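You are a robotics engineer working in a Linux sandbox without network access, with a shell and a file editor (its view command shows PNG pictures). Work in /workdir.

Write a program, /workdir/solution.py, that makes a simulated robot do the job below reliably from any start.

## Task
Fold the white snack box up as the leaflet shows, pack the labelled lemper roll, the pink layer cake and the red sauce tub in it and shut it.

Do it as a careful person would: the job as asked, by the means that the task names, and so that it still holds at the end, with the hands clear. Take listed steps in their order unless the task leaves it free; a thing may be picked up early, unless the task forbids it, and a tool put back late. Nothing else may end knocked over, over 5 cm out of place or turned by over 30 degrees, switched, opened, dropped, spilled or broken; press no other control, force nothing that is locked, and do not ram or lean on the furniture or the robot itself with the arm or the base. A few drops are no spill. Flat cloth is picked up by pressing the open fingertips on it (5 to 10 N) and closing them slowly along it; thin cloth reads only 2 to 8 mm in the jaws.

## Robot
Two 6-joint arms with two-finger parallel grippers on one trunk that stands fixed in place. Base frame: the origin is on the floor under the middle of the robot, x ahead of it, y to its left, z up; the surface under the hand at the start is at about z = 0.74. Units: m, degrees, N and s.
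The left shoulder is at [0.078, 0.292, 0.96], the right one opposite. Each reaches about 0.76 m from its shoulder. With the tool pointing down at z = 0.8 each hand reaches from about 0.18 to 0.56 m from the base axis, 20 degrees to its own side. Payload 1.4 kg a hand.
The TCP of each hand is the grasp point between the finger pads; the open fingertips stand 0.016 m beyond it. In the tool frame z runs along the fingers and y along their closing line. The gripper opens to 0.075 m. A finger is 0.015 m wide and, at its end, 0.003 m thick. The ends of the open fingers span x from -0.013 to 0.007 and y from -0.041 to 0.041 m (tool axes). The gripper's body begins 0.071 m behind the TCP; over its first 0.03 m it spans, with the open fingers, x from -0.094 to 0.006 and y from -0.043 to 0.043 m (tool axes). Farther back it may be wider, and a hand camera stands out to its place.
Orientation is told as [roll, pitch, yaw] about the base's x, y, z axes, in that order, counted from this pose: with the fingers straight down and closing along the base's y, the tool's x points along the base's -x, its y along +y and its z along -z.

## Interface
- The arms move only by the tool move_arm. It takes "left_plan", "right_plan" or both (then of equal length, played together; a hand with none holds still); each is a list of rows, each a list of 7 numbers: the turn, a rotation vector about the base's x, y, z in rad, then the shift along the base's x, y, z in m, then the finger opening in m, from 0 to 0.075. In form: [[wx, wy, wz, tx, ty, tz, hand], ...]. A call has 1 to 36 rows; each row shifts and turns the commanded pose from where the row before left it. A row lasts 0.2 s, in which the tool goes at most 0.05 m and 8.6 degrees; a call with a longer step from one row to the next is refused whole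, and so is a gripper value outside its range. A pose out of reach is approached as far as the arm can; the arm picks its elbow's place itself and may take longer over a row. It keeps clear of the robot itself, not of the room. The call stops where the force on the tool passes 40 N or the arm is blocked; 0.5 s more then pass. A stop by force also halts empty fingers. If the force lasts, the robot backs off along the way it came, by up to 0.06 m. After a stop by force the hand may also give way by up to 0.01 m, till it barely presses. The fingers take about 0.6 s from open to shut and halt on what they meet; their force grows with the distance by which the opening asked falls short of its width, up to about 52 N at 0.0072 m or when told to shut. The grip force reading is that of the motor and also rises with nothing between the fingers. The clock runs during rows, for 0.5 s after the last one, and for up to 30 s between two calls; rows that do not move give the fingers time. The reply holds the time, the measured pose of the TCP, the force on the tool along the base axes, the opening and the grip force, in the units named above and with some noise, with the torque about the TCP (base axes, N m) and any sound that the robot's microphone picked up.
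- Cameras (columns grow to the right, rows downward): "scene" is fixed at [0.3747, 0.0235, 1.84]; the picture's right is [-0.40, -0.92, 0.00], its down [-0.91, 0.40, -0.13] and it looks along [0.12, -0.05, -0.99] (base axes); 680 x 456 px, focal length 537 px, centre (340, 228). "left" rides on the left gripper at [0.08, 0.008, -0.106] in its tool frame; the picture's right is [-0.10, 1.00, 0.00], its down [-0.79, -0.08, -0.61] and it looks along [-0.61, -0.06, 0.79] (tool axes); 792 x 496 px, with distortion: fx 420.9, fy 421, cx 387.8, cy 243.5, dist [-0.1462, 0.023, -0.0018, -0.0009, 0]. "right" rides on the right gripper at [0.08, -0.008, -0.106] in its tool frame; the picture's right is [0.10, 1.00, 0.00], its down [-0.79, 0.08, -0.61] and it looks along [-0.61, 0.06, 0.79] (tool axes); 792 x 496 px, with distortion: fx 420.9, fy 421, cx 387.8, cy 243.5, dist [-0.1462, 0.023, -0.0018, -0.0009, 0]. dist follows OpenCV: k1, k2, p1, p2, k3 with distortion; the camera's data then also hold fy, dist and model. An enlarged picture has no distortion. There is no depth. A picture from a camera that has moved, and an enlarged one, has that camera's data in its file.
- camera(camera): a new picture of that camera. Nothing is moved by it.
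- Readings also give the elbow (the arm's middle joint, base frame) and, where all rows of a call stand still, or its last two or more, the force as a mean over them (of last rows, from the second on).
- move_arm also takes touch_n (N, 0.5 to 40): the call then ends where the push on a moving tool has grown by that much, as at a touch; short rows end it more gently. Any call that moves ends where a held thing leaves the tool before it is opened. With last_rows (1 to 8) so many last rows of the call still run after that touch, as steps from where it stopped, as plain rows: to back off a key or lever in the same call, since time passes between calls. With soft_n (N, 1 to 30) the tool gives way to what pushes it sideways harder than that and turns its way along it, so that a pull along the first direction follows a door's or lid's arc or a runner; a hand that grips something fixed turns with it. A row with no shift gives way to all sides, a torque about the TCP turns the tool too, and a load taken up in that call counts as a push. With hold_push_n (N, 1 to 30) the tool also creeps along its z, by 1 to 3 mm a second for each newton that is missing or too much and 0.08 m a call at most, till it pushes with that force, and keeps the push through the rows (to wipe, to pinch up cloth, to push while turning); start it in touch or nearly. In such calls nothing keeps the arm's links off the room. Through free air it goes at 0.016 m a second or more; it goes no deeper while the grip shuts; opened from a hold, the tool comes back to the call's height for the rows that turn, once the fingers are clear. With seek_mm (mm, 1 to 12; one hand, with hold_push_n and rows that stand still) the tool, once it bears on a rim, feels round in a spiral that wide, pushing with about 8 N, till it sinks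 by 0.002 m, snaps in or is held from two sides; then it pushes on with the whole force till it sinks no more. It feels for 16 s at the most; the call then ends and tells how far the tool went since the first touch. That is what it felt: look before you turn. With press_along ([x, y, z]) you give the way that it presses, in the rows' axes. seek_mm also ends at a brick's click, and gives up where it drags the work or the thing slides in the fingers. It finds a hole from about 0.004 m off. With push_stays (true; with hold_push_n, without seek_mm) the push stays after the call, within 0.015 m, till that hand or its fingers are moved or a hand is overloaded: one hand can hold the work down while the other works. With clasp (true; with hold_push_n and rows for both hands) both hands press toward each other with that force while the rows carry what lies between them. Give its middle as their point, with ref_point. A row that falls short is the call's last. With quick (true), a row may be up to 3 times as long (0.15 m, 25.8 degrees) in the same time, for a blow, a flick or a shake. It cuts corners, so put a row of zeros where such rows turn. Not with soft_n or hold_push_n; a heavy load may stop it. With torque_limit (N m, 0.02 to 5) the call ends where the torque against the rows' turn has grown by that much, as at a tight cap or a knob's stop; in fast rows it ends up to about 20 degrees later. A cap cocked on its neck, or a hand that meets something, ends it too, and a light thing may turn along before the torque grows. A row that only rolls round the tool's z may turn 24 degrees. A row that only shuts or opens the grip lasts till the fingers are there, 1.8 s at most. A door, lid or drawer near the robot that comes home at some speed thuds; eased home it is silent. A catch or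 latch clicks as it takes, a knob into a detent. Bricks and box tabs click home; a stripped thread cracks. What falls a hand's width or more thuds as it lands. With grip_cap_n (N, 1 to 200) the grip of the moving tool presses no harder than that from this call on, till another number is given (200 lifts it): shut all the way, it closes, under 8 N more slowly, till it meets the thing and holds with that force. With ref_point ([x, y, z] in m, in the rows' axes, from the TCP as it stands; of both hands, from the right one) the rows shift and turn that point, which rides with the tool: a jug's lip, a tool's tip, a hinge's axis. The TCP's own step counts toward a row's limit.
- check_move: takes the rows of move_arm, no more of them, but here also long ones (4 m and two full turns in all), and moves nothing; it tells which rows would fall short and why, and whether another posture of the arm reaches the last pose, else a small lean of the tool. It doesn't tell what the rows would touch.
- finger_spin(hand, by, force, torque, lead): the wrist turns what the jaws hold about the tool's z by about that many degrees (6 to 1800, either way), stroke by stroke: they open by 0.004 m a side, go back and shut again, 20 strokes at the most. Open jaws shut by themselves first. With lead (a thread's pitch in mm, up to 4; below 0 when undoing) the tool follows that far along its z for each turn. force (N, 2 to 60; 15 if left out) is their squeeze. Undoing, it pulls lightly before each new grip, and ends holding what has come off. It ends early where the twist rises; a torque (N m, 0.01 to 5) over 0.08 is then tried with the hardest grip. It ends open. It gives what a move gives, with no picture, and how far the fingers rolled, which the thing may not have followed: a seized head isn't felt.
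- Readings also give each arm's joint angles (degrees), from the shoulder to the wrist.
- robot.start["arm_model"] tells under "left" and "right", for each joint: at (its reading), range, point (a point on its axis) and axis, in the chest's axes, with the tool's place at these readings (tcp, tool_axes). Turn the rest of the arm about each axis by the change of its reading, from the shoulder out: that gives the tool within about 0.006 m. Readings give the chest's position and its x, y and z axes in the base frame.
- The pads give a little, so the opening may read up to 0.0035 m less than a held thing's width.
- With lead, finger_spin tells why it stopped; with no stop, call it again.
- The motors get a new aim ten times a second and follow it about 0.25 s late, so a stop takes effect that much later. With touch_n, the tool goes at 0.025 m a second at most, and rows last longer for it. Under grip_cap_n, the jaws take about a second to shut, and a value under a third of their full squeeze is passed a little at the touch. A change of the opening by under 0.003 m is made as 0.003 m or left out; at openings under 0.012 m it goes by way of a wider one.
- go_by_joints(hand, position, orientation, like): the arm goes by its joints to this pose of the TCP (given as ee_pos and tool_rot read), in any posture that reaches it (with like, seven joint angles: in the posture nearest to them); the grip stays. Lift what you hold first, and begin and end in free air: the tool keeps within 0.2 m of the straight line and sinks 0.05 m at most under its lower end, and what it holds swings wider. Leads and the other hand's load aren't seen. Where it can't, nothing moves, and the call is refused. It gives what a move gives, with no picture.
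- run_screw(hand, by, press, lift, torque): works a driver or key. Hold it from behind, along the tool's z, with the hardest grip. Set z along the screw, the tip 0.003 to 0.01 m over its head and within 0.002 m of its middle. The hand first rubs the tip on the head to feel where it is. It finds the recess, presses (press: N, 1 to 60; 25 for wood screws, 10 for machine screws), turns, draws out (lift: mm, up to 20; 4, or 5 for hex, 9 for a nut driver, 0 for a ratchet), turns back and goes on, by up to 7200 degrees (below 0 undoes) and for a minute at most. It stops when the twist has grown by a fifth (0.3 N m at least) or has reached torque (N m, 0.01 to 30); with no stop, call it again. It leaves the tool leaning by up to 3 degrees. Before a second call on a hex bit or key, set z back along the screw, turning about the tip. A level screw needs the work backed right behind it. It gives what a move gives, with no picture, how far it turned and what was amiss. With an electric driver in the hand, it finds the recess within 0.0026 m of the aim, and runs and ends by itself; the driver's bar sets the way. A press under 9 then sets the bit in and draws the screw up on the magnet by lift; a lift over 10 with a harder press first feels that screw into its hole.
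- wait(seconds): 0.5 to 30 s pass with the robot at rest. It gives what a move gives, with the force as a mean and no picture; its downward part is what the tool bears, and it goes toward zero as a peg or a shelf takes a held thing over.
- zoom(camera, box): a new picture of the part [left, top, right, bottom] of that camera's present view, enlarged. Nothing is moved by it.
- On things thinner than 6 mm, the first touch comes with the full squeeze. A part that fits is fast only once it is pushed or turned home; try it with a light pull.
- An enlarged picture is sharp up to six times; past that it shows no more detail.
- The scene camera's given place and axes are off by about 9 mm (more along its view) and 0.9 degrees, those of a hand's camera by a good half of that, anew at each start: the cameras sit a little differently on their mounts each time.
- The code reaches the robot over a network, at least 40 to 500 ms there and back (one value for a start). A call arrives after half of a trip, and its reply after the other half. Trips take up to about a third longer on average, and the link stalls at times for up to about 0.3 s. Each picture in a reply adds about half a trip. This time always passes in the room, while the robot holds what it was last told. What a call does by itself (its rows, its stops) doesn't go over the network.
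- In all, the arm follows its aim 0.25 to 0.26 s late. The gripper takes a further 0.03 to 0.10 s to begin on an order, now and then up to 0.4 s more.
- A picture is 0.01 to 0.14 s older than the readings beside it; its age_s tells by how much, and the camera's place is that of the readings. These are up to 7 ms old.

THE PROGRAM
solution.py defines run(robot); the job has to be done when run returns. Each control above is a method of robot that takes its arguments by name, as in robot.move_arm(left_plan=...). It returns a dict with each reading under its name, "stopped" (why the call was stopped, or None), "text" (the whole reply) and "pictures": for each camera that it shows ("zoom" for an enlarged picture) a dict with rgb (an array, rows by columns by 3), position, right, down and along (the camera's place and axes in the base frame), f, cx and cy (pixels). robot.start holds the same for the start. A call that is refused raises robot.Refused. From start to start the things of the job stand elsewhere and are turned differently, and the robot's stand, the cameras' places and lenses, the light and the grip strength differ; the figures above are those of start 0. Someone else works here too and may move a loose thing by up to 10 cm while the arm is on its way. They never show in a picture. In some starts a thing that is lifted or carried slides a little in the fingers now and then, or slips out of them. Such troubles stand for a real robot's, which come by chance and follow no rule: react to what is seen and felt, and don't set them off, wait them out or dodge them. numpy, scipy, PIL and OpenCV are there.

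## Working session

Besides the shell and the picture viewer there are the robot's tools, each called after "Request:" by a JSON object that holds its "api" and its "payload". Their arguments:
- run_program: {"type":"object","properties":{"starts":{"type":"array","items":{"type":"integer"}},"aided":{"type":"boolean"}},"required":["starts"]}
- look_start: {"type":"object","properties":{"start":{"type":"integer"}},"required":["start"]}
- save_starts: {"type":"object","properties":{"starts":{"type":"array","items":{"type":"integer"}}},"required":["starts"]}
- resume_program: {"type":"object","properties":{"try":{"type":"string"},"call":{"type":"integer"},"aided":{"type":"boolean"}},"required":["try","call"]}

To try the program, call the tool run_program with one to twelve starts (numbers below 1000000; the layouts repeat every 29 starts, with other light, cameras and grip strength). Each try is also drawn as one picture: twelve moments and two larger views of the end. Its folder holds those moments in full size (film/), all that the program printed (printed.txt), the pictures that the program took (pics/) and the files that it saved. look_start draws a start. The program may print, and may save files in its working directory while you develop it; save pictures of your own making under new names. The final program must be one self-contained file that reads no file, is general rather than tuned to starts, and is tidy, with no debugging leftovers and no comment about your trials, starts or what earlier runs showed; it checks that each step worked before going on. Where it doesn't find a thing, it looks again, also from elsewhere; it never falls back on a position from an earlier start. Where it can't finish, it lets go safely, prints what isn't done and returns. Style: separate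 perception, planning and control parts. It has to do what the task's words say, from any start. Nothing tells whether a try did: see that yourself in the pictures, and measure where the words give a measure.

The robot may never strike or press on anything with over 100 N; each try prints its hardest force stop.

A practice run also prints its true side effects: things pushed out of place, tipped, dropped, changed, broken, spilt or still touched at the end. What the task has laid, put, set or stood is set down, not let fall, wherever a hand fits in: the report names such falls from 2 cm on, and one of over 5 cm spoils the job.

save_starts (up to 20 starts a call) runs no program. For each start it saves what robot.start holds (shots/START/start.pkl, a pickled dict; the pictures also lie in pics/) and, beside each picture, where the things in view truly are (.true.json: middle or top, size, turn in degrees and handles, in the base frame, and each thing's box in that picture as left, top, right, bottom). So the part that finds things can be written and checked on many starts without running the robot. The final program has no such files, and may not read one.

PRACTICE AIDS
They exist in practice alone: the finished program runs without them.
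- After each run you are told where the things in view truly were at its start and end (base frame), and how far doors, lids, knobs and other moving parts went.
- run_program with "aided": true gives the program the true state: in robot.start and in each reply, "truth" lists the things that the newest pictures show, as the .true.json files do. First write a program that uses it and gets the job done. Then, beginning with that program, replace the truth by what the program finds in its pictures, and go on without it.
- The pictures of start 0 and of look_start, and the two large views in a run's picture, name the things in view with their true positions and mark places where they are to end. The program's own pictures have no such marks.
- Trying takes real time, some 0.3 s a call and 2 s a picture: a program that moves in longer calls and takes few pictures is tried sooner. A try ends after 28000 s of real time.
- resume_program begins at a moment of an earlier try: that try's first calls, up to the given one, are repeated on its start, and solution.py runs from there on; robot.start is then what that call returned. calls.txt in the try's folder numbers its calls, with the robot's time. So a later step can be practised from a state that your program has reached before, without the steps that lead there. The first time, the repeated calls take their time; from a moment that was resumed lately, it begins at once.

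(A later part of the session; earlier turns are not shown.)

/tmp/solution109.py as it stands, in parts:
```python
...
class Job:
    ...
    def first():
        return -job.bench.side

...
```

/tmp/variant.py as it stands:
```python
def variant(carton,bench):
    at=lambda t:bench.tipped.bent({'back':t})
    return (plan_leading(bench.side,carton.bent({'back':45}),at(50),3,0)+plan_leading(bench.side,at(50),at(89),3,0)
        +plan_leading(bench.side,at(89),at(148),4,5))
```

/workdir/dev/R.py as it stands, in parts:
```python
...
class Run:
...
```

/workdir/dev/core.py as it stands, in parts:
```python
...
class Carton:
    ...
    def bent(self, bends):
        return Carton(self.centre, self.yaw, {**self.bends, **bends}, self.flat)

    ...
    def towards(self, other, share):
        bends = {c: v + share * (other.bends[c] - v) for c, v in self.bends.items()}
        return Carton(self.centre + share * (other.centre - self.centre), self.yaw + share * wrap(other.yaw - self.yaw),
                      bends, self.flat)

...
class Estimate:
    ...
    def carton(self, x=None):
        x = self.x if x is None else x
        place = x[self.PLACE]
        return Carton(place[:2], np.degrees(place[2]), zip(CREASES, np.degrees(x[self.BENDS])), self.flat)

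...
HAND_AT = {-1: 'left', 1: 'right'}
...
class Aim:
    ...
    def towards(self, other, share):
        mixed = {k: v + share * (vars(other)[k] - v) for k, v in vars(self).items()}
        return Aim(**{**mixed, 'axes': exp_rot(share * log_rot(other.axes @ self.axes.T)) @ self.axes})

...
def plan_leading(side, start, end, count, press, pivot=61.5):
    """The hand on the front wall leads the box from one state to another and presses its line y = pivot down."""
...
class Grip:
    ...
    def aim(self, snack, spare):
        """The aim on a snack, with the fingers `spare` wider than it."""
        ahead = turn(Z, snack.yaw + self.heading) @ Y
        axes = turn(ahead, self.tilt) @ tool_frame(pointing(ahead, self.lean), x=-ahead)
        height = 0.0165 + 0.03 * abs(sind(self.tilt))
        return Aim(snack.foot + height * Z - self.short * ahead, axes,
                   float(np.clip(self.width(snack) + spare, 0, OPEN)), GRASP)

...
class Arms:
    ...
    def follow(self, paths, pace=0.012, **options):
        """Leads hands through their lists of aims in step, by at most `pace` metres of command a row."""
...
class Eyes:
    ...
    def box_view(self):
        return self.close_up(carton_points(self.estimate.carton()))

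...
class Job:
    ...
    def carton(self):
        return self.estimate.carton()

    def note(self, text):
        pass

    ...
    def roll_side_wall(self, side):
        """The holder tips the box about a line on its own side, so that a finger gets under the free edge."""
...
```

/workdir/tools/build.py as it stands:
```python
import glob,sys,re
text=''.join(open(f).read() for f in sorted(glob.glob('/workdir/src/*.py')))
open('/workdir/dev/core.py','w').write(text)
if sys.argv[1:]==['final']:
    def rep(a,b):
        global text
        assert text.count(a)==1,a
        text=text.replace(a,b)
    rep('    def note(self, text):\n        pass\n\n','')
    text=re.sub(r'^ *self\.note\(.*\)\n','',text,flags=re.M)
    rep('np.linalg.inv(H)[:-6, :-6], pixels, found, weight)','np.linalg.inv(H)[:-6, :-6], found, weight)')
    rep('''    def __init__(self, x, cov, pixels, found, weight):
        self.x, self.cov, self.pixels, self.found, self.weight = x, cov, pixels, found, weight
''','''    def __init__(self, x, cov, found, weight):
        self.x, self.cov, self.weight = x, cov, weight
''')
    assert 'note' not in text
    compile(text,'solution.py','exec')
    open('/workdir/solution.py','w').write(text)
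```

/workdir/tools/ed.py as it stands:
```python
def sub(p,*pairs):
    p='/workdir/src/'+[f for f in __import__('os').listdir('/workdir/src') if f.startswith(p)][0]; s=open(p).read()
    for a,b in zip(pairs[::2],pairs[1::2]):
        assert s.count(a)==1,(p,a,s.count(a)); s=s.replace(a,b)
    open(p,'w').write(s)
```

Request:
{"api": "resume_program", "payload": {"try": "runs/115_start219", "call": 144, "aided": true}}

```text
start 219: the program ran to its end; ended at 242 s after 36 calls; force stops 0; side effects: sb box front is still touched; picture: runs/117_start219/film.png
truly, at the start (base frame, m): white snack box middle [0.476, -0.036, 0.741], turned 35.0 degrees; labelled lemper roll middle [0.491, 0.357, 0.757], turned 178.0 degrees; white snack box inside top [0.473, -0.033, 0.743], turned 35.0 degrees; pink layer cake middle [0.54, 0.252, 0.751], turned 40.0 degrees; red sauce tub middle [0.473, -0.343, 0.753], turned -113.0 degrees; white snack box left wall top middle [0.339, -0.131, 0.741], turned to -0.0 degrees (shut 90.0, open 0.0); white snack box left inner wall middle [0.31, -0.152, 0.741], turned to -0.0 degrees (shut 90.0, open 0.0); white snack box left outer wall middle [0.368, -0.111, 0.741], turned to -0.0 degrees (shut 90.0, open 0.0); white snack box left back ear middle [0.322, -0.03, 0.741], turned to 0.0 degrees (shut 90.0, open 0.0); white snack box tuck flap middle [0.318, 0.19, 0.741], turned to -0.0 degrees (shut 90.0, open 0.0); white snack box left front ear middle [0.428, -0.182, 0.741], turned to -0.0 degrees (shut 90.0, open 0.0); white snack box lid middle [0.369, 0.117, 0.741], turned to -0.0 degrees (shut 90.0, open 0.0); white snack box left lid wing middle [0.277, 0.054, 0.741], turned to 0.0 degrees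 (shut 90.0, open 0.0); white snack box back wall middle [0.422, 0.041, 0.741], turned to -0.0 degrees (shut 90.0, open 0.0); white snack box right lid wing middle [0.46, 0.181, 0.741], turned to 0.0 degrees (shut 90.0, open 0.0); white snack box front wall middle [0.529, -0.113, 0.741], turned to 0.0 degrees (shut 90.0, open 0.0)
truly, at the end (base frame, m): white snack box middle [0.404, -0.045, 0.785], turned 30.0 degrees; labelled lemper roll middle [0.493, 0.397, 0.757], turned -167.0 degrees; white snack box inside top [0.405, -0.047, 0.781], turned 30.0 degrees; pink layer cake middle [0.573, 0.318, 0.751], turned 2.0 degrees; red sauce tub middle [0.46, -0.425, 0.753], turned 141.0 degrees; white snack box front wall middle [0.364, 0.024, 0.834], turned to -3.4 degrees (shut 90.0, open 0.0); white snack box right front ear middle [0.471, 0.084, 0.834], turned to 0.0 degrees (shut 90.0, open 0.0); white snack box lid middle [0.369, 0.017, 0.742], turned to 10.1 degrees (shut 90.0, open 0.0); white snack box right lid wing middle [0.465, 0.073, 0.742], turned to 0.1 degrees (shut 90.0, open 0.0); white snack box tuck flap middle [0.325, 0.094, 0.742], turned to 1.3 degrees (shut 90.0, open 0.0); white snack box back wall middle [0.414, -0.063, 0.747], turned to 138.9 degrees (shut 90.0, open 0.0); white snack box right outer wall middle [0.518, 0.019, 0.786], turned to -2.4 degrees (shut 90.0, open 0.0); white snack box left front ear middle [0.258, -0.037, 0.834], turned to 0.0 degrees (shut 90.0, open 0.0); white snack box right back ear middle [0.521, -0.004, 0.747], turned to -2.4 degrees (shut 90.0, open 0.0); white snack box right wall top middle [0.549, 0.036, 0.788], turned to -0.0 degrees (shut 90.0, open 0.0); white snack box left lid wing middle [0.272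, -0.037, 0.741], turned to 0.1 degrees (shut 90.0, open 0.0)
truly, parts that move: white snack box left wall top turns from 90 (shut) to 0 (open) degrees: -0 at the start, -0 to -0 on the way, -0 at the end; white snack box left inner wall turns from 90 (shut) to 0 (open) degrees: -0 at the start, -0 to -0 on the way, -0 at the end; white snack box left outer wall turns from 90 (shut) to 0 (open) degrees: -0 at the start, -0 to 2.5 on the way, 0.1 at the end; white snack box left back ear turns from 90 (shut) to 0 (open) degrees: 0 at the start, -0.9 to 0 on the way, 0 at the end; white snack box tuck flap turns from 90 (shut) to 0 (open) degrees: -0 at the start, -0 to 1.3 on the way, 1.3 at the end; white snack box left front ear turns from 90 (shut) to 0 (open) degrees: -0 at the start, -0 to -0 on the way, 0 at the end; white snack box lid turns from 90 (shut) to 0 (open) degrees: -0 at the start, -0 to 10.2 on the way, 10.1 at the end; white snack box left lid wing turns from 90 (shut) to 0 (open) degrees: 0 at the start, 0 to 0.1 on the way, 0.1 at the end

lag [ 1.  0. -0.] F [-0.3 -0.3  0.2] box [452. -36. 791.] 11.0 42 front=4.1 back=37.9 lid=0.5?
lag [2. 1. 1.] F [-0.  -0.2  0. ] box [451. -85. 793.] 21.0 43 front=4.6 back=38.1 lid=0.5?
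lag [1. 1. 2.] F [-0.1 -0.1 -0.3] box [ 449. -134.  796.] 30.0 45 front=4.9 back=38.6 lid=0.5?
lag [1. 1. 0.] F [ 0.1 -0.3  0. ] box [ 442. -123.  802.] 31.0 54 front=7.5 back=47.7 lid=5.0
lag [1. 2. 0.] F [ 0.  -0.7  0.2] box [ 433. -105.  806.] 31.0 63 front=10.9 back=55.5 lid=6.9?
lag [ 2. -0.  2.] F [ 0.2 -0.1 -0.4] box [427. -95. 807.] 31.0 75 front=12.2 back=69.5 lid=5.3
lag [0. 4. 4.] F [ 1.2  0.3 -6. ] box [417. -79. 803.] 31.0 92 front=9.0 back=92.1 lid=0.4
lag [-2. 14.  4.] F [ 1.9 -0.2 -6.6] box [412. -63. 797.] 31.0 116 front=-0.5 back=115.6 lid=0.3
lag [ 0. 18. -1.] F [ 1.  -0.2 -5.5] box [408. -53. 785.] 30.0 136 front=-6.6 back=135.7 lid=0.5
lag [ 1. 17. 13.] F [ 2.5 -0.5 -8.9] box [404. -45. 785.] 30.0 149 front=-3.4 back=138.9 lid=10.2
```

```bash
cd /workdir; cat > /tmp/e2.py <<'E'
import sys; sys.path.insert(0,'/workdir/tools')
from ed import sub
sub('d','''    """The base is slid aside and laid far over toward the lid, for a wall springs back by almost half."""
    start, end = bench.tipped.bent({'back': 60}), bench.tipped.bent({'back': 148})
    return plan_leading(bench.side, carton.bent({'back': 45}), start, 3, 1) + plan_leading(bench.side, start, end, 6, 5)
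''','''    """The base is slid aside and laid far over toward the lid, for a wall springs back by almost half. Pressed down
    before it is upright, it would give at the front wall's crease instead."""
    start, upright, end = (bench.tipped.bent({'back': angle}) for angle in (50, 89, 148))
    return (plan_leading(bench.side, carton.bent({'back': 45}), start, 3, 0)
            + plan_leading(bench.side, start, upright, 3, 0) + plan_leading(bench.side, upright, end, 4, 5))
''')
E
python3 /tmp/e2.py; python3 tools/build.py; cat > /tmp/exp_tuck.py <<'E'
import sys,os; sys.path.insert(0,'/workdir/dev')
from R import *
import core
S=os.getcwd().split('start')[-1]
exec(open('/tmp/variant.py').read())
def run(robot):
    with open('log.txt','w',buffering=1) as f, contextlib.redirect_stdout(f):
        R=Run(robot,'115_start%s/8'%S); J=R.J
        def plan(carton,side):
            aims=variant(carton,side); hand=HAND_AT[side]; prev=J.arms.aim[hand]
            for a in aims:
                for b in ([prev.towards(a,0.5),a] if a in aims[:2] else [a]):
                    J.arms.follow({hand:[b]}); J.eyes.box_view(); R.note('tuck')
                prev=a
            raise KeyboardInterrupt
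        core.plan_tuck=plan
        try: J.roll_side_wall(-J.bench.side)
        except KeyboardInterrupt: pass
    print(open('log.txt').read())
E
echo 'variant=core.plan_tuck' > /tmp/variant.py; cp /tmp/exp_tuck.py solution.py; for f in runs/10[358]_start*/log.txt runs/115_start*/log.txt; do grep -m2 'tucked' $f | sed 's/^#[0-9]* tucked//; s/| .*\(o[+-]=[0-9.]* r[+-]=[0-9.]* i[+-]=[0-9.]*\).*/\1/' | tr '\n' ' ' | cut -c1-230; echo; done | grep -v '^$' | head -24
```

```text
 l(-51,-63,36)F(1,0,-9)o2 r(85,28,20)F(0,2,-0)o22 box d(4,8,1) o+=89.3 r+=58.3 i+=107.5  l(-79,31,23)F(-1,1,0)o19 r(101,-38,67)F(-1,0,-8)o9 box d(17,14,-4) o-=89.1 r-=81.0 i-=87.1 
 l(-88,29,21)F(0,2,-1)o17 r(53,-62,36)F(-1,0,-10)o2 box d(4,8,-1) o-=89.6 r-=60.9 i-=110.1  l(-102,-38,66)F(1,0,-8)o9 r(77,34,23)F(2,-0,2)o24 box d(-12,15,3) o+=89.1 r+=93.3 i+=69.7 
 l(-52,-57,37)F(1,-0,-9)o2 r(87,29,18)F(0,1,1)o17 box d(-12,2,3) o+=89.6 r+=64.8 i+=107.7  l(-82,36,23)F(-1,-0,2)o18 r(98,-40,67)F(0,1,-8)o9 box d(0,5,-0) o-=89.1 r-=78.0 i-=91.7 
 l(-53,-62,34)F(1,-0,-9)o2 r(85,34,23)F(0,1,-0)o20 box d(-1,1,1) o+=89.5 r+=67.2 i+=100.6  l(-76,34,23)F(-2,-0,2)o24 r(103,-36,67)F(-1,0,-8)o9 box d(16,5,-3) o-=89.1 r-=90.9 i-=73.0 
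 l(-89,30,17)F(-0,-0,2)o16 r(51,-62,38)F(-1,0,-10)o2 box d(0,2,-0) o-=89.7 r-=61.6 i-=110.6  l(-100,-36,66)F(0,-0,-7)o9 r(80,31,21)F(1,0,1)o24 box d(-11,6,2) | fe+=89.5 be+=89.5 o+=89.0 i+=74.2 
 l(-53,-59,35)F(0,-0,-9)o2 r(87,29,20)F(-0,2,-1)o19 box d(-10,19,2) o+=90.1 r+=62.1 i+=107.3  l(-80,32,23)F(-1,1,0)o22 r(99,-39,65)F(0,-0,-7)o9 box d(1,23,-1) o-=89.0 r-=86.9 i-=78.7 
 l(-84,34,23)F(-0,1,0)o26 r(50,-59,36)F(-0,-0,-8)o2 box d(-19,-1,2) o-=88.9 r-=70.8 i-=90.4  l(-100,-39,65)F(0,0,-7)o9 r(81,36,23)F(1,-0,2)o17 box d(-32,0,5) o+=89.7 r+=76.1 i+=93.9 
 l(-54,-61,36)F(1,0,-10)o2 r(87,32,21)F(0,1,1)o15 box d(-4,14,2) o+=89.5 r+=71.5 i+=102.1  l(-79,33,22)F(-2,-0,2)o21 r(101,-38,66)F(-0,0,-8)o9 box d(13,18,-3) o-=89.0 r-=85.1 i-=81.1 
 l(-54,-62,35)F(1,0,-9)o2 r(83,29,20)F(1,1,0)o25 box d(-7,13,1) o+=89.2 r+=58.3 i+=105.3  l(-78,36,26)F(-1,1,0)o19 r(102,-36,66)F(-0,0,-8)o9 box d(10,19,-2) o-=89.0 r-=82.4 i-=85.1 
 l(-54,-62,37)F(1,0,-10)o2 r(84,27,18)F(1,1,0)o25 box d(-14,15,3) o+=89.3 r+=55.9 i+=108.1  l(-78,34,24)F(-1,0,1)o22 r(101,-37,66)F(-0,0,-8)o9 box d(2,24,-0) o-=89.5 r-=85.9 i-=79.4 
 l(-53,-61,34)F(0,-0,-8)o2 r(86,33,18)F(1,-1,3)o16 box d(3,8,-0) o+=89.6 r+=66.4 i+=106.9  l(-79,34,24)F(-1,0,1)o17 r(101,-34,67)F(-0,-1,-7)o9 box d(21,13,-4) o-=89.2 r-=77.8 i-=92.0 
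 l(-54,-59,36)F(1,-0,-9)o2 r(87,29,18)F(0,1,1)o16 box d(-12,2,4) o+=89.7 r+=61.3 i+=111.0  l(-79,32,24)F(-1,1,0)o20 r(99,-38,67)F(0,-0,-8)o9 box d(2,7,-0) o-=89.0 r-=85.4 i-=80.7 
 l(-90,34,21)F(0,0,1)o15 r(52,-59,37)F(-1,0,-9)o2 box d(-18,-1,1) o-=89.5 r-=72.0 i-=101.5  l(-101,-40,65)F(1,1,-8)o9 r(79,34,23)F(1,-0,2)o23 box d(-32,-2,5) o+=89.1 r+=91.1 i+=72.7 
 l(-51,-59,37)F(0,-0,-9)o2 r(88,32,21)F(0,1,0)o17 box d(-13,17,2) o+=89.8 r+=69.5 i+=101.8  l(-78,34,24)F(-1,1,1)o20 r(102,-38,66)F(-0,0,-8)o9 box d(2,21,-2) o-=89.0 r-=82.6 i-=84.8 
 l(-52,-60,38)F(1,0,-10)o2 r(84,25,17)F(1,2,1)o25 box d(-12,-6,3) o+=89.2 r+=55.8 i+=107.9  l(-78,36,24)F(-1,-0,2)o23 r(100,-37,66)F(-0,0,-8)o9 box d(1,2,-1) o-=89.2 r-=92.3 i-=70.9 
 l(-86,29,19)F(-0,1,1)o18 r(52,-61,36)F(-1,0,-10)o2 box d(2,3,-1) o-=89.6 r-=56.2 i-=113.1  l(-102,-36,66)F(1,0,-8)o9 r(76,32,23)F(1,1,1)o23 box d(-14,10,3) o+=89.2 r+=91.8 i+=71.5 
 l(-54,-61,36)F(1,0,-10)o2 r(88,28,19)F(0,1,-0)o17 box d(-12,17,3) o+=89.6 r+=59.1 i+=112.0  l(-79,33,24)F(-1,1,1)o22 r(101,-38,66)F(-0,0,-8)o9 box d(2,22,-1) | fe-=89.5 be-=89.5 o-=89.0 i-=75.5 
 l(-52,-61,36)F(1,0,-9)o2 r(85,34,21)F(0,0,2)o22 box d(4,8,0) o+=89.1 r+=70.9 i+=95.5  l(-78,34,23)F(-1,-0,1)o24 r(101,-33,67)F(-1,-0,-8)o9 box d(17,12,-3) o-=89.1 r-=95.3 i-=66.8 
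 l(-54,-62,34)F(1,-0,-9)o2 r(84,28,18)F(1,1,2)o22 box d(-5,5,1) o+=89.2 r+=60.1 i+=106.7  l(-80,31,23)F(-1,1,0)o17 r(103,-34,67)F(-0,-0,-8)o9 box d(12,13,-3) tilt1 o-=89.3 r-=76.5 i-=93.8 
 l(-87,33,23)F(-0,1,-0)o16 r(55,-60,34)F(-1,-0,-9)o2 box d(1,9,-0) o-=89.8 r-=57.8 i-=113.9  l(-101,-37,67)F(1,-0,-8)o9 r(79,36,26)F(1,0,1)o18 box d(-14,12,3) o+=89.1 r+=80.0 i+=88.6 
 l(-52,-60,38)F(1,0,-10)o2 r(87,31,20)F(0,1,1)o20 box d(-14,6,3) o+=89.6 r+=67.5 i+=100.6  l(-77,34,25)F(-1,1,0)o22 r(101,-38,66)F(-0,-0,-7)o9 box d(-1,10,-1) o-=89.1 r-=90.7 i-=73.2 
 l(-56,-64,32)F(0,-1,-8)o2 r(87,28,17)F(1,1,1)o14 box d(-18,-10,3) o+=89.8 r+=62.9 i+=111.1  l(-74,36,25)F(-2,-0,1)o24 r(103,-33,66)F(-0,-0,-7)o9 box d(-1,1,-1) o-=89.1 r-=94.2 i-=68.4 
 l(-52,-58,36)F(1,-0,-9)o2 r(85,30,20)F(0,1,1)o21 box d(4,10,-0) o+=89.2 r+=66.2 i+=101.6  l(-77,37,26)F(-2,-0,1)o17 r(103,-39,67)F(-1,0,-8)o9 box d(22,12,-5) o-=89.1 r-=79.2 i-=89.9 
 l(-54,-59,35)F(1,-0,-9)o2 r(87,28,18)F(0,0,1)o15 box d(-13,1,3) o+=89.6 r+=67.7 i+=106.0  l(-81,33,21)F(-1,-0,2)o17 r(98,-38,67)F(0,0,-8)o9 box d(0,7,-0) o-=89.8 r-=74.2 i-=96.8 
```

Request:
{"api": "resume_program", "payload": {"try": "runs/115_start178", "call": 214, "aided": true}}

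```text
start 178: the program ran to its end; ended at 444 s after 23 calls; force stops 0; side effects: sb box right side is still touched; sb box right inner is still touched; sb box left side is still touched; sb box left inner is still touched; sb box right roll is still touched; picture: runs/118_start178/film.png
truly, at the start (base frame, m): white snack box middle [0.437, -0.146, 0.741], turned -152.0 degrees; labelled lemper roll middle [0.506, 0.13, 0.757], turned 96.0 degrees; white snack box inside top [0.439, -0.149, 0.743], turned -152.0 degrees; pink layer cake middle [0.65, 0.2, 0.751], turned -111.0 degrees; red sauce tub middle [0.35, -0.476, 0.753], turned -108.0 degrees; white snack box right wall top middle [0.29, -0.223, 0.741], turned to 0.0 degrees (shut 90.0, open 0.0); white snack box right inner wall middle [0.259, -0.24, 0.741], turned to 0.0 degrees (shut 90.0, open 0.0); white snack box right outer wall middle [0.321, -0.207, 0.741], turned to 0.0 degrees (shut 90.0, open 0.0); white snack box right back ear middle [0.372, -0.285, 0.741], turned to 0.0 degrees (shut 90.0, open 0.0); white snack box right front ear middle [0.286, -0.121, 0.741], turned to -0.0 degrees (shut 90.0, open 0.0); white snack box right lid wing middle [0.426, -0.363, 0.741], turned to 0.0 degrees (shut 90.0, open 0.0); white snack box back wall middle [0.481, -0.229, 0.741], turned to -0.0 degrees (shut 90.0, open 0.0); white snack box front wall middle [0.394, -0.063, 0.741], turned to 0.0 degrees (shut 90.0, open 0.0); white snack box lid middle [0.524, -0.311, 0.741], turned to -0.0 degrees (shut 90.0, open 0.0); white snack box tuck flap middle [0.566, -0.389, 0.741], turned to -0.0 degrees (shut 90.0, open 0.0); white snack box left back ear middle [0.589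, -0.171, 0.741], turned to 0.0 degrees (shut 90.0, open 0.0)
truly, at the end (base frame, m): white snack box middle [0.44, 0.005, 0.742], turned -89.0 degrees; labelled lemper roll middle [0.552, 0.341, 0.757], turned -176.0 degrees; white snack box inside top [0.444, 0.006, 0.743], turned -89.0 degrees; pink layer cake middle [0.556, 0.436, 0.751], turned -135.0 degrees; red sauce tub middle [0.35, -0.476, 0.753], turned -108.0 degrees; white snack box left inner wall middle [0.437, 0.092, 0.777], turned to 92.7 degrees (shut 90.0, open 0.0); white snack box left outer wall middle [0.437, 0.104, 0.774], turned to 89.2 degrees (shut 90.0, open 0.0); white snack box right outer wall middle [0.442, -0.093, 0.774], turned to 90.3 degrees (shut 90.0, open 0.0); white snack box left wall top middle [0.437, 0.101, 0.808], turned to 77.4 degrees (shut 90.0, open 0.0); white snack box right wall top middle [0.442, -0.089, 0.806], turned to 90.9 degrees (shut 90.0, open 0.0); white snack box left front ear middle [0.403, 0.1, 0.773], turned to 89.5 degrees (shut 90.0, open 0.0); white snack box right front ear middle [0.408, -0.09, 0.773], turned to 89.8 degrees (shut 90.0, open 0.0); white snack box back wall middle [0.502, 0.007, 0.774], turned to 87.8 degrees (shut 90.0, open 0.0); white snack box left lid wing middle [0.502, 0.118, 0.867], turned to 1.3 degrees (shut 90.0, open 0.0); white snack box right lid wing middle [0.508, -0.104, 0.867], turned to 1.4 degrees (shut 90.0, open 0.0); white snack box front wall middle [0.378, 0.004, 0.774], turned to 89.2 degrees (shut 90.0, open 0.0)
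truly, parts that move: white snack box right wall top turns from 90 (shut) to 0 (open) degrees: 0 at the start, 0 to 90.9 on the way, 90.9 at the end; white snack box right inner wall turns from 90 (shut) to 0 (open) degrees: 0 at the start, 0 to 111.7 on the way, 89.6 at the end; white snack box right outer wall turns from 90 (shut) to 0 (open) degrees: 0 at the start, 0 to 90.3 on the way, 90.3 at the end; white snack box right back ear turns from 90 (shut) to 0 (open) degrees: 0 at the start, -1.5 to 115.9 on the way, 89.8 at the end; white snack box right front ear turns from 90 (shut) to 0 (open) degrees: -0 at the start, -0 to 91.5 on the way, 89.8 at the end; white snack box right lid wing turns from 90 (shut) to 0 (open) degrees: 0 at the start, 0 to 1.5 on the way, 1.4 at the end; white snack box back wall turns from 90 (shut) to 0 (open) degrees: -0 at the start, -0 to 138.8 on the way, 87.8 at the end; white snack box front wall turns from 90 (shut) to 0 (open) degrees: 0 at the start, -4.4 to 117.3 on the way, 89.2 at the end
[1s 0.79 w239]#216 looked l(-87,-69,94)F(-1,-0,1)o21 r(94,-40,66)F(1,1,-8)o9 box d(-9,-8,1) | 
#218 tilted l(-252,6,23)F(-0,-0,-0)o0 r(106,-37,66)F(0,-0,1)o9 box d(-4,-2,0) tilt7 | 
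#221 laid over lag -3 l(-42,2,70)F(-0,-0,-2)o72 r(99,-38,66)F(-0,-0,-8)o9 box d(-1,-2,-1) | o-=80.2 r-=89.9 i-=11.6
#223 tuck l(-61,2,65)F(0,1,-5)o72 r(99,-38,66)F(-0,-0,-8)o9 box d(-1,-2,-1) | i-=16.8
#225 tuck l(-78,2,57)F(1,2,-5)o72 r(100,-38,66)F(-0,0,-8)o9 box d(-1,-2,-1) | o-=81.4 r-=75.9 i-=39.9
#227 tuck l(-67,6,51)F(-0,1,-4)o63 r(99,-38,66)F(-0,0,-8)o9 box d(-1,-2,-1) | r-=70.5 i-=49.2
#229 tuck l(-66,6,42)F(-0,1,-3)o56 r(99,-38,66)F(-0,0,-8)o9 box d(-1,-2,-1) | o-=85.8 r-=79.7 i-=47.1
#231 tuck l(-68,16,30)F(0,1,-2)o50 r(99,-38,66)F(-0,0,-8)o9 box d(-1,-2,-1) | fe-=89.4 o-=88.0 r-=90.6 i-=45.7
#233 tuck l(-69,28,22)F(1,2,-3)o50 r(99,-38,66)F(-0,0,-8)o9 box d(0,-2,-1) | o-=88.7 r-=97.8 i-=44.6
#235 tuck l(-77,34,22)F(-0,0,1)o28 r(100,-38,66)F(-0,0,-8)o9 box d(0,-2,-1) | i-=61.5
#237 tuck l(-81,35,23)F(-1,-0,2)o18 r(100,-37,66)F(-0,-0,-7)o9 box d(1,-1,-2) | r-=77.4 i-=92.7
```

```bash
cd /workdir; cp /tmp/solution109.py solution.py
grep -n "cake" runs/105_start169/log.txt | head -12 | cut -c1-170; sed -n '/^def swept_points/,$p' src/d_plan.py
```

```text
2:[1s 0.84 w169][2s 0.87 w376][3l 0.86 w324][4l 0.85 w231][5l 0.86 w195][6r 0.86 w348][7r 0.79 w272][8r 0.86 w240]#29 snacks [0.72, 0.8, 0.97] roll at [509 155] err(12,-2
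15:[11s 0.84 w172][12s 0.87 w377]#54 snacks [0.89] cake at [685  34] err(6,-28,-1) z0 tilt0 open [75.0, 75.0]
17:#58 seen 0.60 cake at [685  34] err(3,-25,-0) z0 tilt0 open [75.0, 75.0]
18:#61 gripped cake at [687  36] err(0,-26,-0) z0 tilt0 open [53.0, 75.0]
24:#69 setback: the layer cake is not in the fingers r(97,-222,189)F(-0,0,0)o75 box d(-17,8,2) | 
25:Trying again, for the layer cake is not in the fingers.
26:[13s 0.84 w172][14s 0.87 w377]#74 snacks [0.88] cake at [687  36] err(7,-29,-3) z0 tilt0 open [74.7, 75.0]
28:#79 seen 0.48 cake at [687  36] err(2,-28,-3) z0 tilt0 open [74.7, 68.0]
29:#82 gripped cake at [687  37] err(-2,-30,2) z0 tilt0 open [74.7, 32.0]
31:#86 has force 3.0 share 0.38 cake at [ 425 -466] err(260,473,-53) z24 tilt1 open [74.7, 28.8]
32:#88 set down cake at [ 427 -468] err(258,475,-52) z0 tilt0 open [74.7, 28.8]
33:#99 snacks [0.84] cake at [ 426 -467] err(-12,-15,-1) z0 tilt0 open [74.7, 74.7]
def swept_points(carton, bench, tabletop):
    """Where the box and the hands will come near the table while it is brought to the bench and folded."""
    walls = {'front': 90, 'back': 60}
    legs = ((bench.flat.lying_on('back').bent({'back': 45}), bench.tipped.bent({'back': 60})),
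            (bench.tipped.bent({'back': 60}), bench.tipped.bent({'back': 138})),
            (bench.level.bent(walls), bench.turned.bent(walls)), (bench.turned.bent(walls), WORK_PLACE.bent(walls)))
    states = plan_slide_way(carton, bench.flat, tabletop) + [a.towards(b, t) for a, b in legs
                                                             for t in np.linspace(0, 1, 7)]
    points = [carton_points(state) for state in states]
    for side, hand in HAND_AT.items():
        under = plan_side_wall(WORK_PLACE.bent(walls), side)[0]
        for aim in plan_back_ear(WORK_PLACE.bent(walls), side)[:3] + [under, under.shifted(-0.035 * side * Y)]:
            points.append(piece_points(robot_pieces(hand, aim.joints(hand), aim.opening)[:8]))
    points = np.vstack(points)
    return points[points[:, 2] < TABLE + 0.042]


# ----------------------------------------------------------------------------
# Planning: moving the snacks
# ----------------------------------------------------------------------------
GRASP = vec(-2, 0, 8) * MM
HOVER = 0.065
# Ways into the box that leave room for the hand: x, y, the hand's heading from the box's y, its lean and its tilt.
SLOTS = {'lemper roll': ((-24, 24, 2, 38, 0), (-24, 22, 1, 34, 0)),
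         'layer cake': ((-24, -20, 0, 21, 0), (-24, -19, 0, 25, 0)),
         'sauce tub': ((49, 6, -19, 31, -3), (48, 4, 100, 7, -13))}


class Grip:
    """How a hand has a snack: its heading from the snack's length, its lean that way, its tilt across it,
    and how far it stays short of the snack's middle."""

    def __init__(self, hand, heading, lean, tilt=0.0, short=0.0):
        self.hand, self.heading, self.lean, self.tilt, self.short = hand, heading, lean, tilt, short

    def by_ends(self, snack):
        return not snack.round and abs(sind(self.heading)) > 0.75

    def width(self, snack):
        return snack.size[int(self.by_ends(snack))]

    def aim(self, snack, spare):
        """The aim on a snack, with the fingers `spare` wider than it."""
        ahead = turn(Z, snack.yaw + self.heading) @ Y
        axes = turn(ahead, self.tilt) @ tool_frame(pointing(ahead, self.lean), x=-ahead)
        height = 0.0165 + 0.03 * abs(sind(self.tilt))
        return Aim(snack.foot + height * Z - self.short * ahead, axes,
                   float(np.clip(self.width(snack) + spare, 0, OPEN)), GRASP)

    def shut(self, snack):
        """Soft food gives most along its length; taken by its ends, it is squeezed by a set amount at the most."""
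        return self.aim(snack, -0.005 if self.by_ends(snack) else -OPEN)

    def bite(self, snack):
        """How far the higher fingertip comes down the snack's side."""
        aim = self.aim(snack, 0)
        tips = [aim.point + aim.axes @ (pad(aim.opening, side) - aim.offset) for side in (1, -1)]
        return snack.foot[2] + snack.size[2] - max(tip[2] for tip in tips)

    def held(self, snack, aim):
        """The snack as it lies in a hand that is at an aim."""
        moved = snack.at(snack.foot, bearing(-aim.axes[:, 0]) - 90 - self.heading)
        return moved.at(moved.foot + aim.point - self.shut(moved).point, moved.yaw)

    def approach(self, snack):
        aim = self.aim(snack, 0.036)
        return [aim.withdrawn(d) for d in (HOVER, HOVER / 2, 0)]

    def carry(self, stations):
        """Aims through places of the snack; the wrist turns the way that its range allows."""
        def roll(snack):
            return wrap(snack.yaw + self.heading + 90 - bearing(snack.foot - SHOULDER[self.hand]))

        aims = []
        for a, b in zip(stations, stations[1:]):
            count = 1 + int(max(np.linalg.norm(b.foot - a.foot) / 0.045, abs(roll(b) - roll(a)) / 25))
            for share in np.linspace(0, 1, count + 1)[1:]:
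                foot = a.foot + share * (b.foot - a.foot)
                yaw = roll(a) + share * (roll(b) - roll(a)) + bearing(foot - SHOULDER[self.hand]) - 90 - self.heading
                aims.append((a.at(foot, yaw), self.shut(a.at(foot, yaw))))
        return aims

    def can_carry(self, stations, obstacles):
        carried = self.carry(stations)
        return (feasible(self.hand, [aim for _, aim in carried], obstacles, 0.001) and
                all(gap([snack.placed(snack.body)], obstacles, 0.004) >= 0.004 for snack, _ in carried[:-1]))

    def passes(self, stations, points, berth):
        """Whether the arm keeps a berth from some points on its way through the stations."""
        return all(gap(robot_pieces(self.hand, aim.joints(self.hand), aim.opening), points, berth) >= berth
                   for _, aim in self.carry(stations))


def lifted(snack, height):
    return snack.at(vec(*snack.foot[:2], TABLE + height), snack.yaw)


def hands_for(snack):
    return sorted(HANDS, key=lambda hand: np.linalg.norm(snack.foot - SHOULDER[hand]))


def packing_grips(snack, obstacles):
    """The grips on a snack that will also fit into the box, each with its slot."""
    for hand in hands_for(snack):
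        for slot in SLOTS[snack.name]:
            handy = bearing(outward(hand, snack.foot)) - 90 - snack.yaw
            for heading in ([handy + d for d in (0, 30, -30, 60, -60, 90, -90)] if snack.round else (90, 270)):
                grip = Grip(hand, heading, *slot[3:])
                if feasible(hand, grip.approach(snack), obstacles):
                    yield grip, slot[:3]


def surely_packable(snack, obstacles):
    """Whether there is a grip for packing a snack even if it comes to stand a little off its place."""
    return all(any(packing_grips(snack.at(snack.foot + shift * X, snack.yaw + twist), obstacles))
               for shift, twist in ((-0.008, 4), (-0.008, -4), (0.008, 0)))


def plan_packing(snack, carton, obstacles, skip=0):
    """A grip and the snack's stations: low to the box, up, over its wall and down into the snack's slot."""
    for grip, (x, y, heading) in islice(packing_grips(snack, obstacles), skip, None):
        yaw = carton.yaw + heading - grip.heading
        over, within, slot = (snack.at(carton.at(x, y - back, z), yaw) for back, z in ((20, 0), (8, 40), (0, 3)))
        asides = [snack.at(carton.at(-x * SIDE[grip.hand], y), yaw) for x, y in ((165, -25), (200, -35))] + [snack]
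        for berth, high, aside, low in product((0.025, 0.012), (0.1, 0.082), asides, (0.015, 0.048)):
            stations = [snack, lifted(snack, low), lifted(aside, low), lifted(aside, high),
                        lifted(over, high), within, slot]
            if grip.can_carry(stations, obstacles) and grip.passes(stations[:4], carton_points(carton), berth):
                return grip, stations
    return None


def any_grips(snack, obstacles):
    """All grips that reach a snack: those by its ends and the squarest first."""
    headings = ([(h, 0) for h in range(0, 360, 30)] if snack.round else
                [(h + d, abs(d) / 8) for h in (90, 270) for d in (0, 12, -12)]
                + [(h + d, abs(d) / 15 + 6) for h in (0, 180) for d in (0, 15, -15, 30, -30)])
    postures = ([(lean, tilt, 0) for lean in (-30, -15, 0, 15, 28, 38, 46) for tilt in (0, 6, -6, 12, -12)]
                + [(49, 0, share) for share in (0, 0.5, 0.85)])
    grips = [(cost + abs(tilt) / 10 + abs(lean - 15) / 25 + 24 * share ** 2 + rank,
              Grip(hand, heading, lean, tilt, share * snack.size[int(abs(sind(heading)) < 0.75)] / 2))
             for rank, hand in enumerate(hands_for(snack)) for heading, cost in headings
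             for lean, tilt, share in postures]
    return (grip for _, grip in sorted(grips, key=lambda pair: pair[0])
            if grip.bite(snack) > 0.006 and feasible(grip.hand, grip.approach(snack), obstacles))


def crowding(feet, swept, others):
    """How far places fall short of leaving room for the work and for fingers between the snacks."""
    short = np.maximum(0.05 - cKDTree(swept[:, :2]).query(feet[..., :2])[0], 0)
    return short + sum(np.maximum(0.095 - np.linalg.norm(feet - other.foot, axis=-1), 0) for other in others)


def lowest_way(grip, snack, parked, obstacles):
    """Stations from one place to another: just off the bare table, but well above anything that lies on it."""
    for height, clearance in ((0.012, 0.02), (0.03, 0.02), (0.045, 0.004)):
        stations = [snack, lifted(snack, height), lifted(parked, height), parked]
        passage = np.vstack([station.placed(station.body) for station in stations[1:3]])
        if gap([passage], obstacles) >= clearance and grip.can_carry(stations, obstacles):
            return stations
    return None


def plan_parking(snack, others, swept, tabletop, obstacles, skip=0):
    """A grip and the stations that bring a snack to a free place, turned so that it can be packed from there."""
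    feet = MAP_POINTS[::4, ::4].reshape(-1, 3)
    known = tabletop.bare[tabletop.cells(feet)] | (np.linalg.norm(feet - snack.foot, axis=1) < 0.06)
    feet = feet[known & (tabletop.inset(feet) > 0.04) & (cKDTree(obstacles).query(feet)[0] > 0.045)]
    grips = list(islice(any_grips(snack, obstacles), 12 + 2 * skip))
    for grip in grips[2 * skip:] + grips[:2 * skip]:
        out = np.linalg.norm(level(feet - SHOULDER[grip.hand]), axis=1)
        cost = (20 * crowding(feet, swept, others) + 0.3 * np.linalg.norm(feet - snack.foot, axis=1)
                + 2 * np.maximum(abs(out - 0.42) - 0.12, 0)
                + 3 * np.maximum(0.07 - tabletop.inset(feet), 0) + 99 * (out > 0.61))
        for foot in feet[np.argsort(cost)[:40]]:
            for twist in (0, 30, -30, 60, -60):
                yaw = bearing(foot - SHOULDER[grip.hand]) + twist * SIDE[grip.hand] - 90
                for parked in (snack.at(foot, yaw + flip) for flip in ([-grip.heading] if snack.round else (90, 270))):
                    if feasible(grip.hand, grip.approach(parked), obstacles) and surely_packable(parked, obstacles):
                        stations = lowest_way(grip, snack, parked, obstacles)
                        if stations:
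                            return grip, stations
    return None
```

```bash
cd /workdir; grep -n "'inner'" src/*.py | cut -c1-170; sed -n '/^class Carton/,/^def carton_points/p' src/b_model.py; sed -n '/^class Snack/,$p' src/b_model.py
```

```text
src/b_model.py:61:        P['inner', s] = inner.mirrored(s, 1, ('rim', s))
src/d_plan.py:343:    aims, inner = [], ('inner', side)
src/d_plan.py:371:    if carton.bends['inner', side] < 45:
src/g_job.py:97:        if self.holding and not kept and max(self.carton.bends['inner', side] for side in HAND_AT) < 45:
src/g_job.py:452:            if self.carton.bends['inner', side] > 45 and not self.carton.near(WORK_PLACE, 0.03, 9):
src/g_job.py:501:        pivot = 98 if carton.bends['inner', -side] > 45 else 150
src/g_job.py:536:        for crease in ('outer', 'rim', 'inner', 'front ear', 'back ear'):
class Carton:
    """Where the carton lies, how far each crease is bent (degrees) and which panel is flat on the table."""

    def __init__(self, centre, yaw, bends=None, flat='base'):
        self.centre = vec(centre[0], centre[1], TABLE)
        self.yaw, self.flat = yaw, flat
        self.bends = dict.fromkeys(CREASES, 0.0) if bends is None else dict(bends)

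    def bent(self, bends):
        return Carton(self.centre, self.yaw, {**self.bends, **bends}, self.flat)

    def lying_on(self, flat):
        return Carton(self.centre, self.yaw, self.bends, flat)

    def towards(self, other, share):
        bends = {c: v + share * (other.bends[c] - v) for c, v in self.bends.items()}
        return Carton(self.centre + share * (other.centre - self.centre), self.yaw + share * wrap(other.yaw - self.yaw),
                      bends, self.flat)

    def near(self, other, shift, twist):
        return np.linalg.norm(self.centre - other.centre) < shift and abs(wrap(self.yaw - other.yaw)) < twist

    @property
    def axes(self):
        return rot_z(np.radians(self.yaw))

    def at(self, x, y, z=0.0):
        return self.centre + self.axes @ vec(x, y, z) * MM

    def local(self, p):
        return (p - self.centre) @ self.axes / MM

    def frames(self):
        """For each panel (R, t): its point p of the flat blank (mm) is at R p MM + t."""
        F = {'base': (self.axes, self.centre)}
        for name in CREASES:
            panel = PANELS[name]
            R, t = F[panel.parent]
            fold = turn(panel.axis, self.bends[name])
            F[name] = (R @ fold, t + R @ (panel.crease - fold @ panel.crease) * MM)
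        tip, origin = self.axes @ F[self.flat][0].T, F[self.flat][1]
        return {name: (tip @ R, self.centre + tip @ (t - origin)) for name, (R, t) in F.items()}

    def on(self, name, x, y, z=HALF_CARD):
        R, t = self.frames()[name]
        return R @ vec(x, y, z) * MM + t

    def normal(self, name):
        """The direction in which a panel's inner face looks."""
        return self.frames()[name][0][:, 2]

    def pieces(self):
        """The corners of each panel."""
        return [prism(PANELS[name].hull, 0, 2 * HALF_CARD) * MM @ R.T + t for name, (R, t) in self.frames().items()]


def panel_samples(panel, spacing=9.0):
    rim = [a + (b - a) * t for a, b in zip(panel.hull, np.roll(panel.hull, -1, 0))
           for t in np.arange(0, 1, min(1, spacing / 2 / np.linalg.norm(b - a)))]
    low, high = panel.hull.min(0), panel.hull.max(0)
    grid = [(x, y) for x in np.arange(low[0], high[0], 2 * spacing) for y in np.arange(low[1], high[1], 2 * spacing)
            if cv2.pointPolygonTest(panel.hull.astype(np.float32), (x, y), False) > 0]
    flat = np.array(rim + grid)
    return np.column_stack([flat, np.full(len(flat), HALF_CARD)]) * MM


PANEL_SAMPLES = {name: panel_samples(panel) for name, panel in PANELS.items()}


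def carton_points(carton, without=()):
class Snack:
    """Shape and colours of a thing to pack, the grip that it bears (N), and where it stands."""

    def __init__(self, name, body, face, colour, face_colour, squeeze, foot=0 * Z, yaw=0.0):
        self.name, self.body, self.face, self.colour, self.face_colour = name, body, face, colour, face_colour
        self.squeeze, self.foot, self.yaw = squeeze, foot, yaw

    @property
    def size(self):
        return np.ptp(self.body, axis=0) * MM

    @property
    def round(self):
        return abs(self.size[0] - self.size[1]) < MM

    def at(self, foot, yaw):
        return Snack(**{**vars(self), 'foot': np.array(foot, float), 'yaw': yaw})

    def placed(self, points):
        return points * MM @ rot_z(np.radians(self.yaw)).T + self.foot

    def points(self):
        return piece_points([self.placed(self.body)])


SNACKS = [Snack('lemper roll', np.vstack([prism(oblong(38, 60), 7, 27), prism(oblong(26, 58), 0, 34)]),
                prism(oblong(29, 56), 34), 'green', 'pale', 2.5),
          Snack('layer cake', prism(oblong(32, 60), 0, 22), prism(oblong(32, 60), 22), 'pink', 'pink', 2.0),
          Snack('sauce tub', np.vstack([prism(disc(47), 22, 26), prism(disc(40), 0)]),
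                prism(disc(36), 26), 'red', 'pale', 4.5)]


# ----------------------------------------------------------------------------
# The robot's shape, as convex pieces given by their corners
# ----------------------------------------------------------------------------
def cuboid(xs, ys, zs):
    return np.array([(x, y, z) for x in xs for y in ys for z in zs], float)


def piece_points(pieces):
    """Corners of convex pieces and points on the lines between them."""
    return np.vstack([(c[:, None] * t + c[::3] * (1 - t)).reshape(-1, 3) for c in pieces for t in (0.2, 0.5, 0.8)]
                     + pieces)


def rod(a, b, radius):
    axis = unit(b - a)
    u = unit(np.cross(axis, X if abs(axis[0]) < 0.7 else Y))
    ring = np.array([cosd(t) * u + sind(t) * np.cross(axis, u) for t in range(0, 360, 45)]) * radius
    return np.vstack([a + ring, b + ring])


FINGER_SECTIONS = np.array([[(5, 0, 16), (-8, 0, 15), (6, 3, 15), (-8, 3, 15)],
                            [(11, 0, -58), (11, 22, -58), (-59, 0, -58), (-59, 16, -58)],
                            [(12, 0, -72), (12, 23, -72), (-90, 0, -72), (-90, 16, -72)]], float)
FINGER = [np.vstack(FINGER_SECTIONS[:2]), np.vstack(FINGER_SECTIONS[1:])]
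PALM = [cuboid((-94, 6), (-50, 50), (-95, -71)), rod(vec(-44, 0, -90), vec(-44, 0, -140), 34)]
CAMERA_MOUNT = [rod(vec(-20, 0, -125), vec(85, 0, -118), 7), cuboid((72, 106), (-24, 24), (-136, -102))]


def gripper_pieces(opening):
    """The gripper's pieces in the tool frame (m): fingers, palm, camera."""
    fingers = [(piece + vec(0, opening / MM / 2, 0)) * vec(1, s, 1) for piece in FINGER for s in (1, -1)]
    return [piece * MM for piece in fingers + PALM + CAMERA_MOUNT]


def slider_piece(opening, hand):
    """The plate that carries one finger and reaches across the hand camera's view."""
    ends = (vec(-38, 24) + opening / MM / 2) * SIDE[hand]
    return cuboid((-20, 12), ends, (-80, -66)) * MM


def arm_pieces(hand, q):
    """Wrist motor, wrist, forearm and upper arm in the base frame."""
    _, _, joints, axes = arm_links(hand, q)
    motor = rod(joints[4] - 0.035 * SIDE[hand] * axes[4], joints[4] + 0.098 * SIDE[hand] * axes[4], 0.036)
    return [motor] + [rod(joints[i], joints[i + 1], 0.048) for i in (3, 2, 1)]


def robot_pieces(hand, q, opening):
    p, R = forward(hand, q)
    return [piece @ R.T + p for piece in gripper_pieces(opening)] + arm_pieces(hand, q)
```

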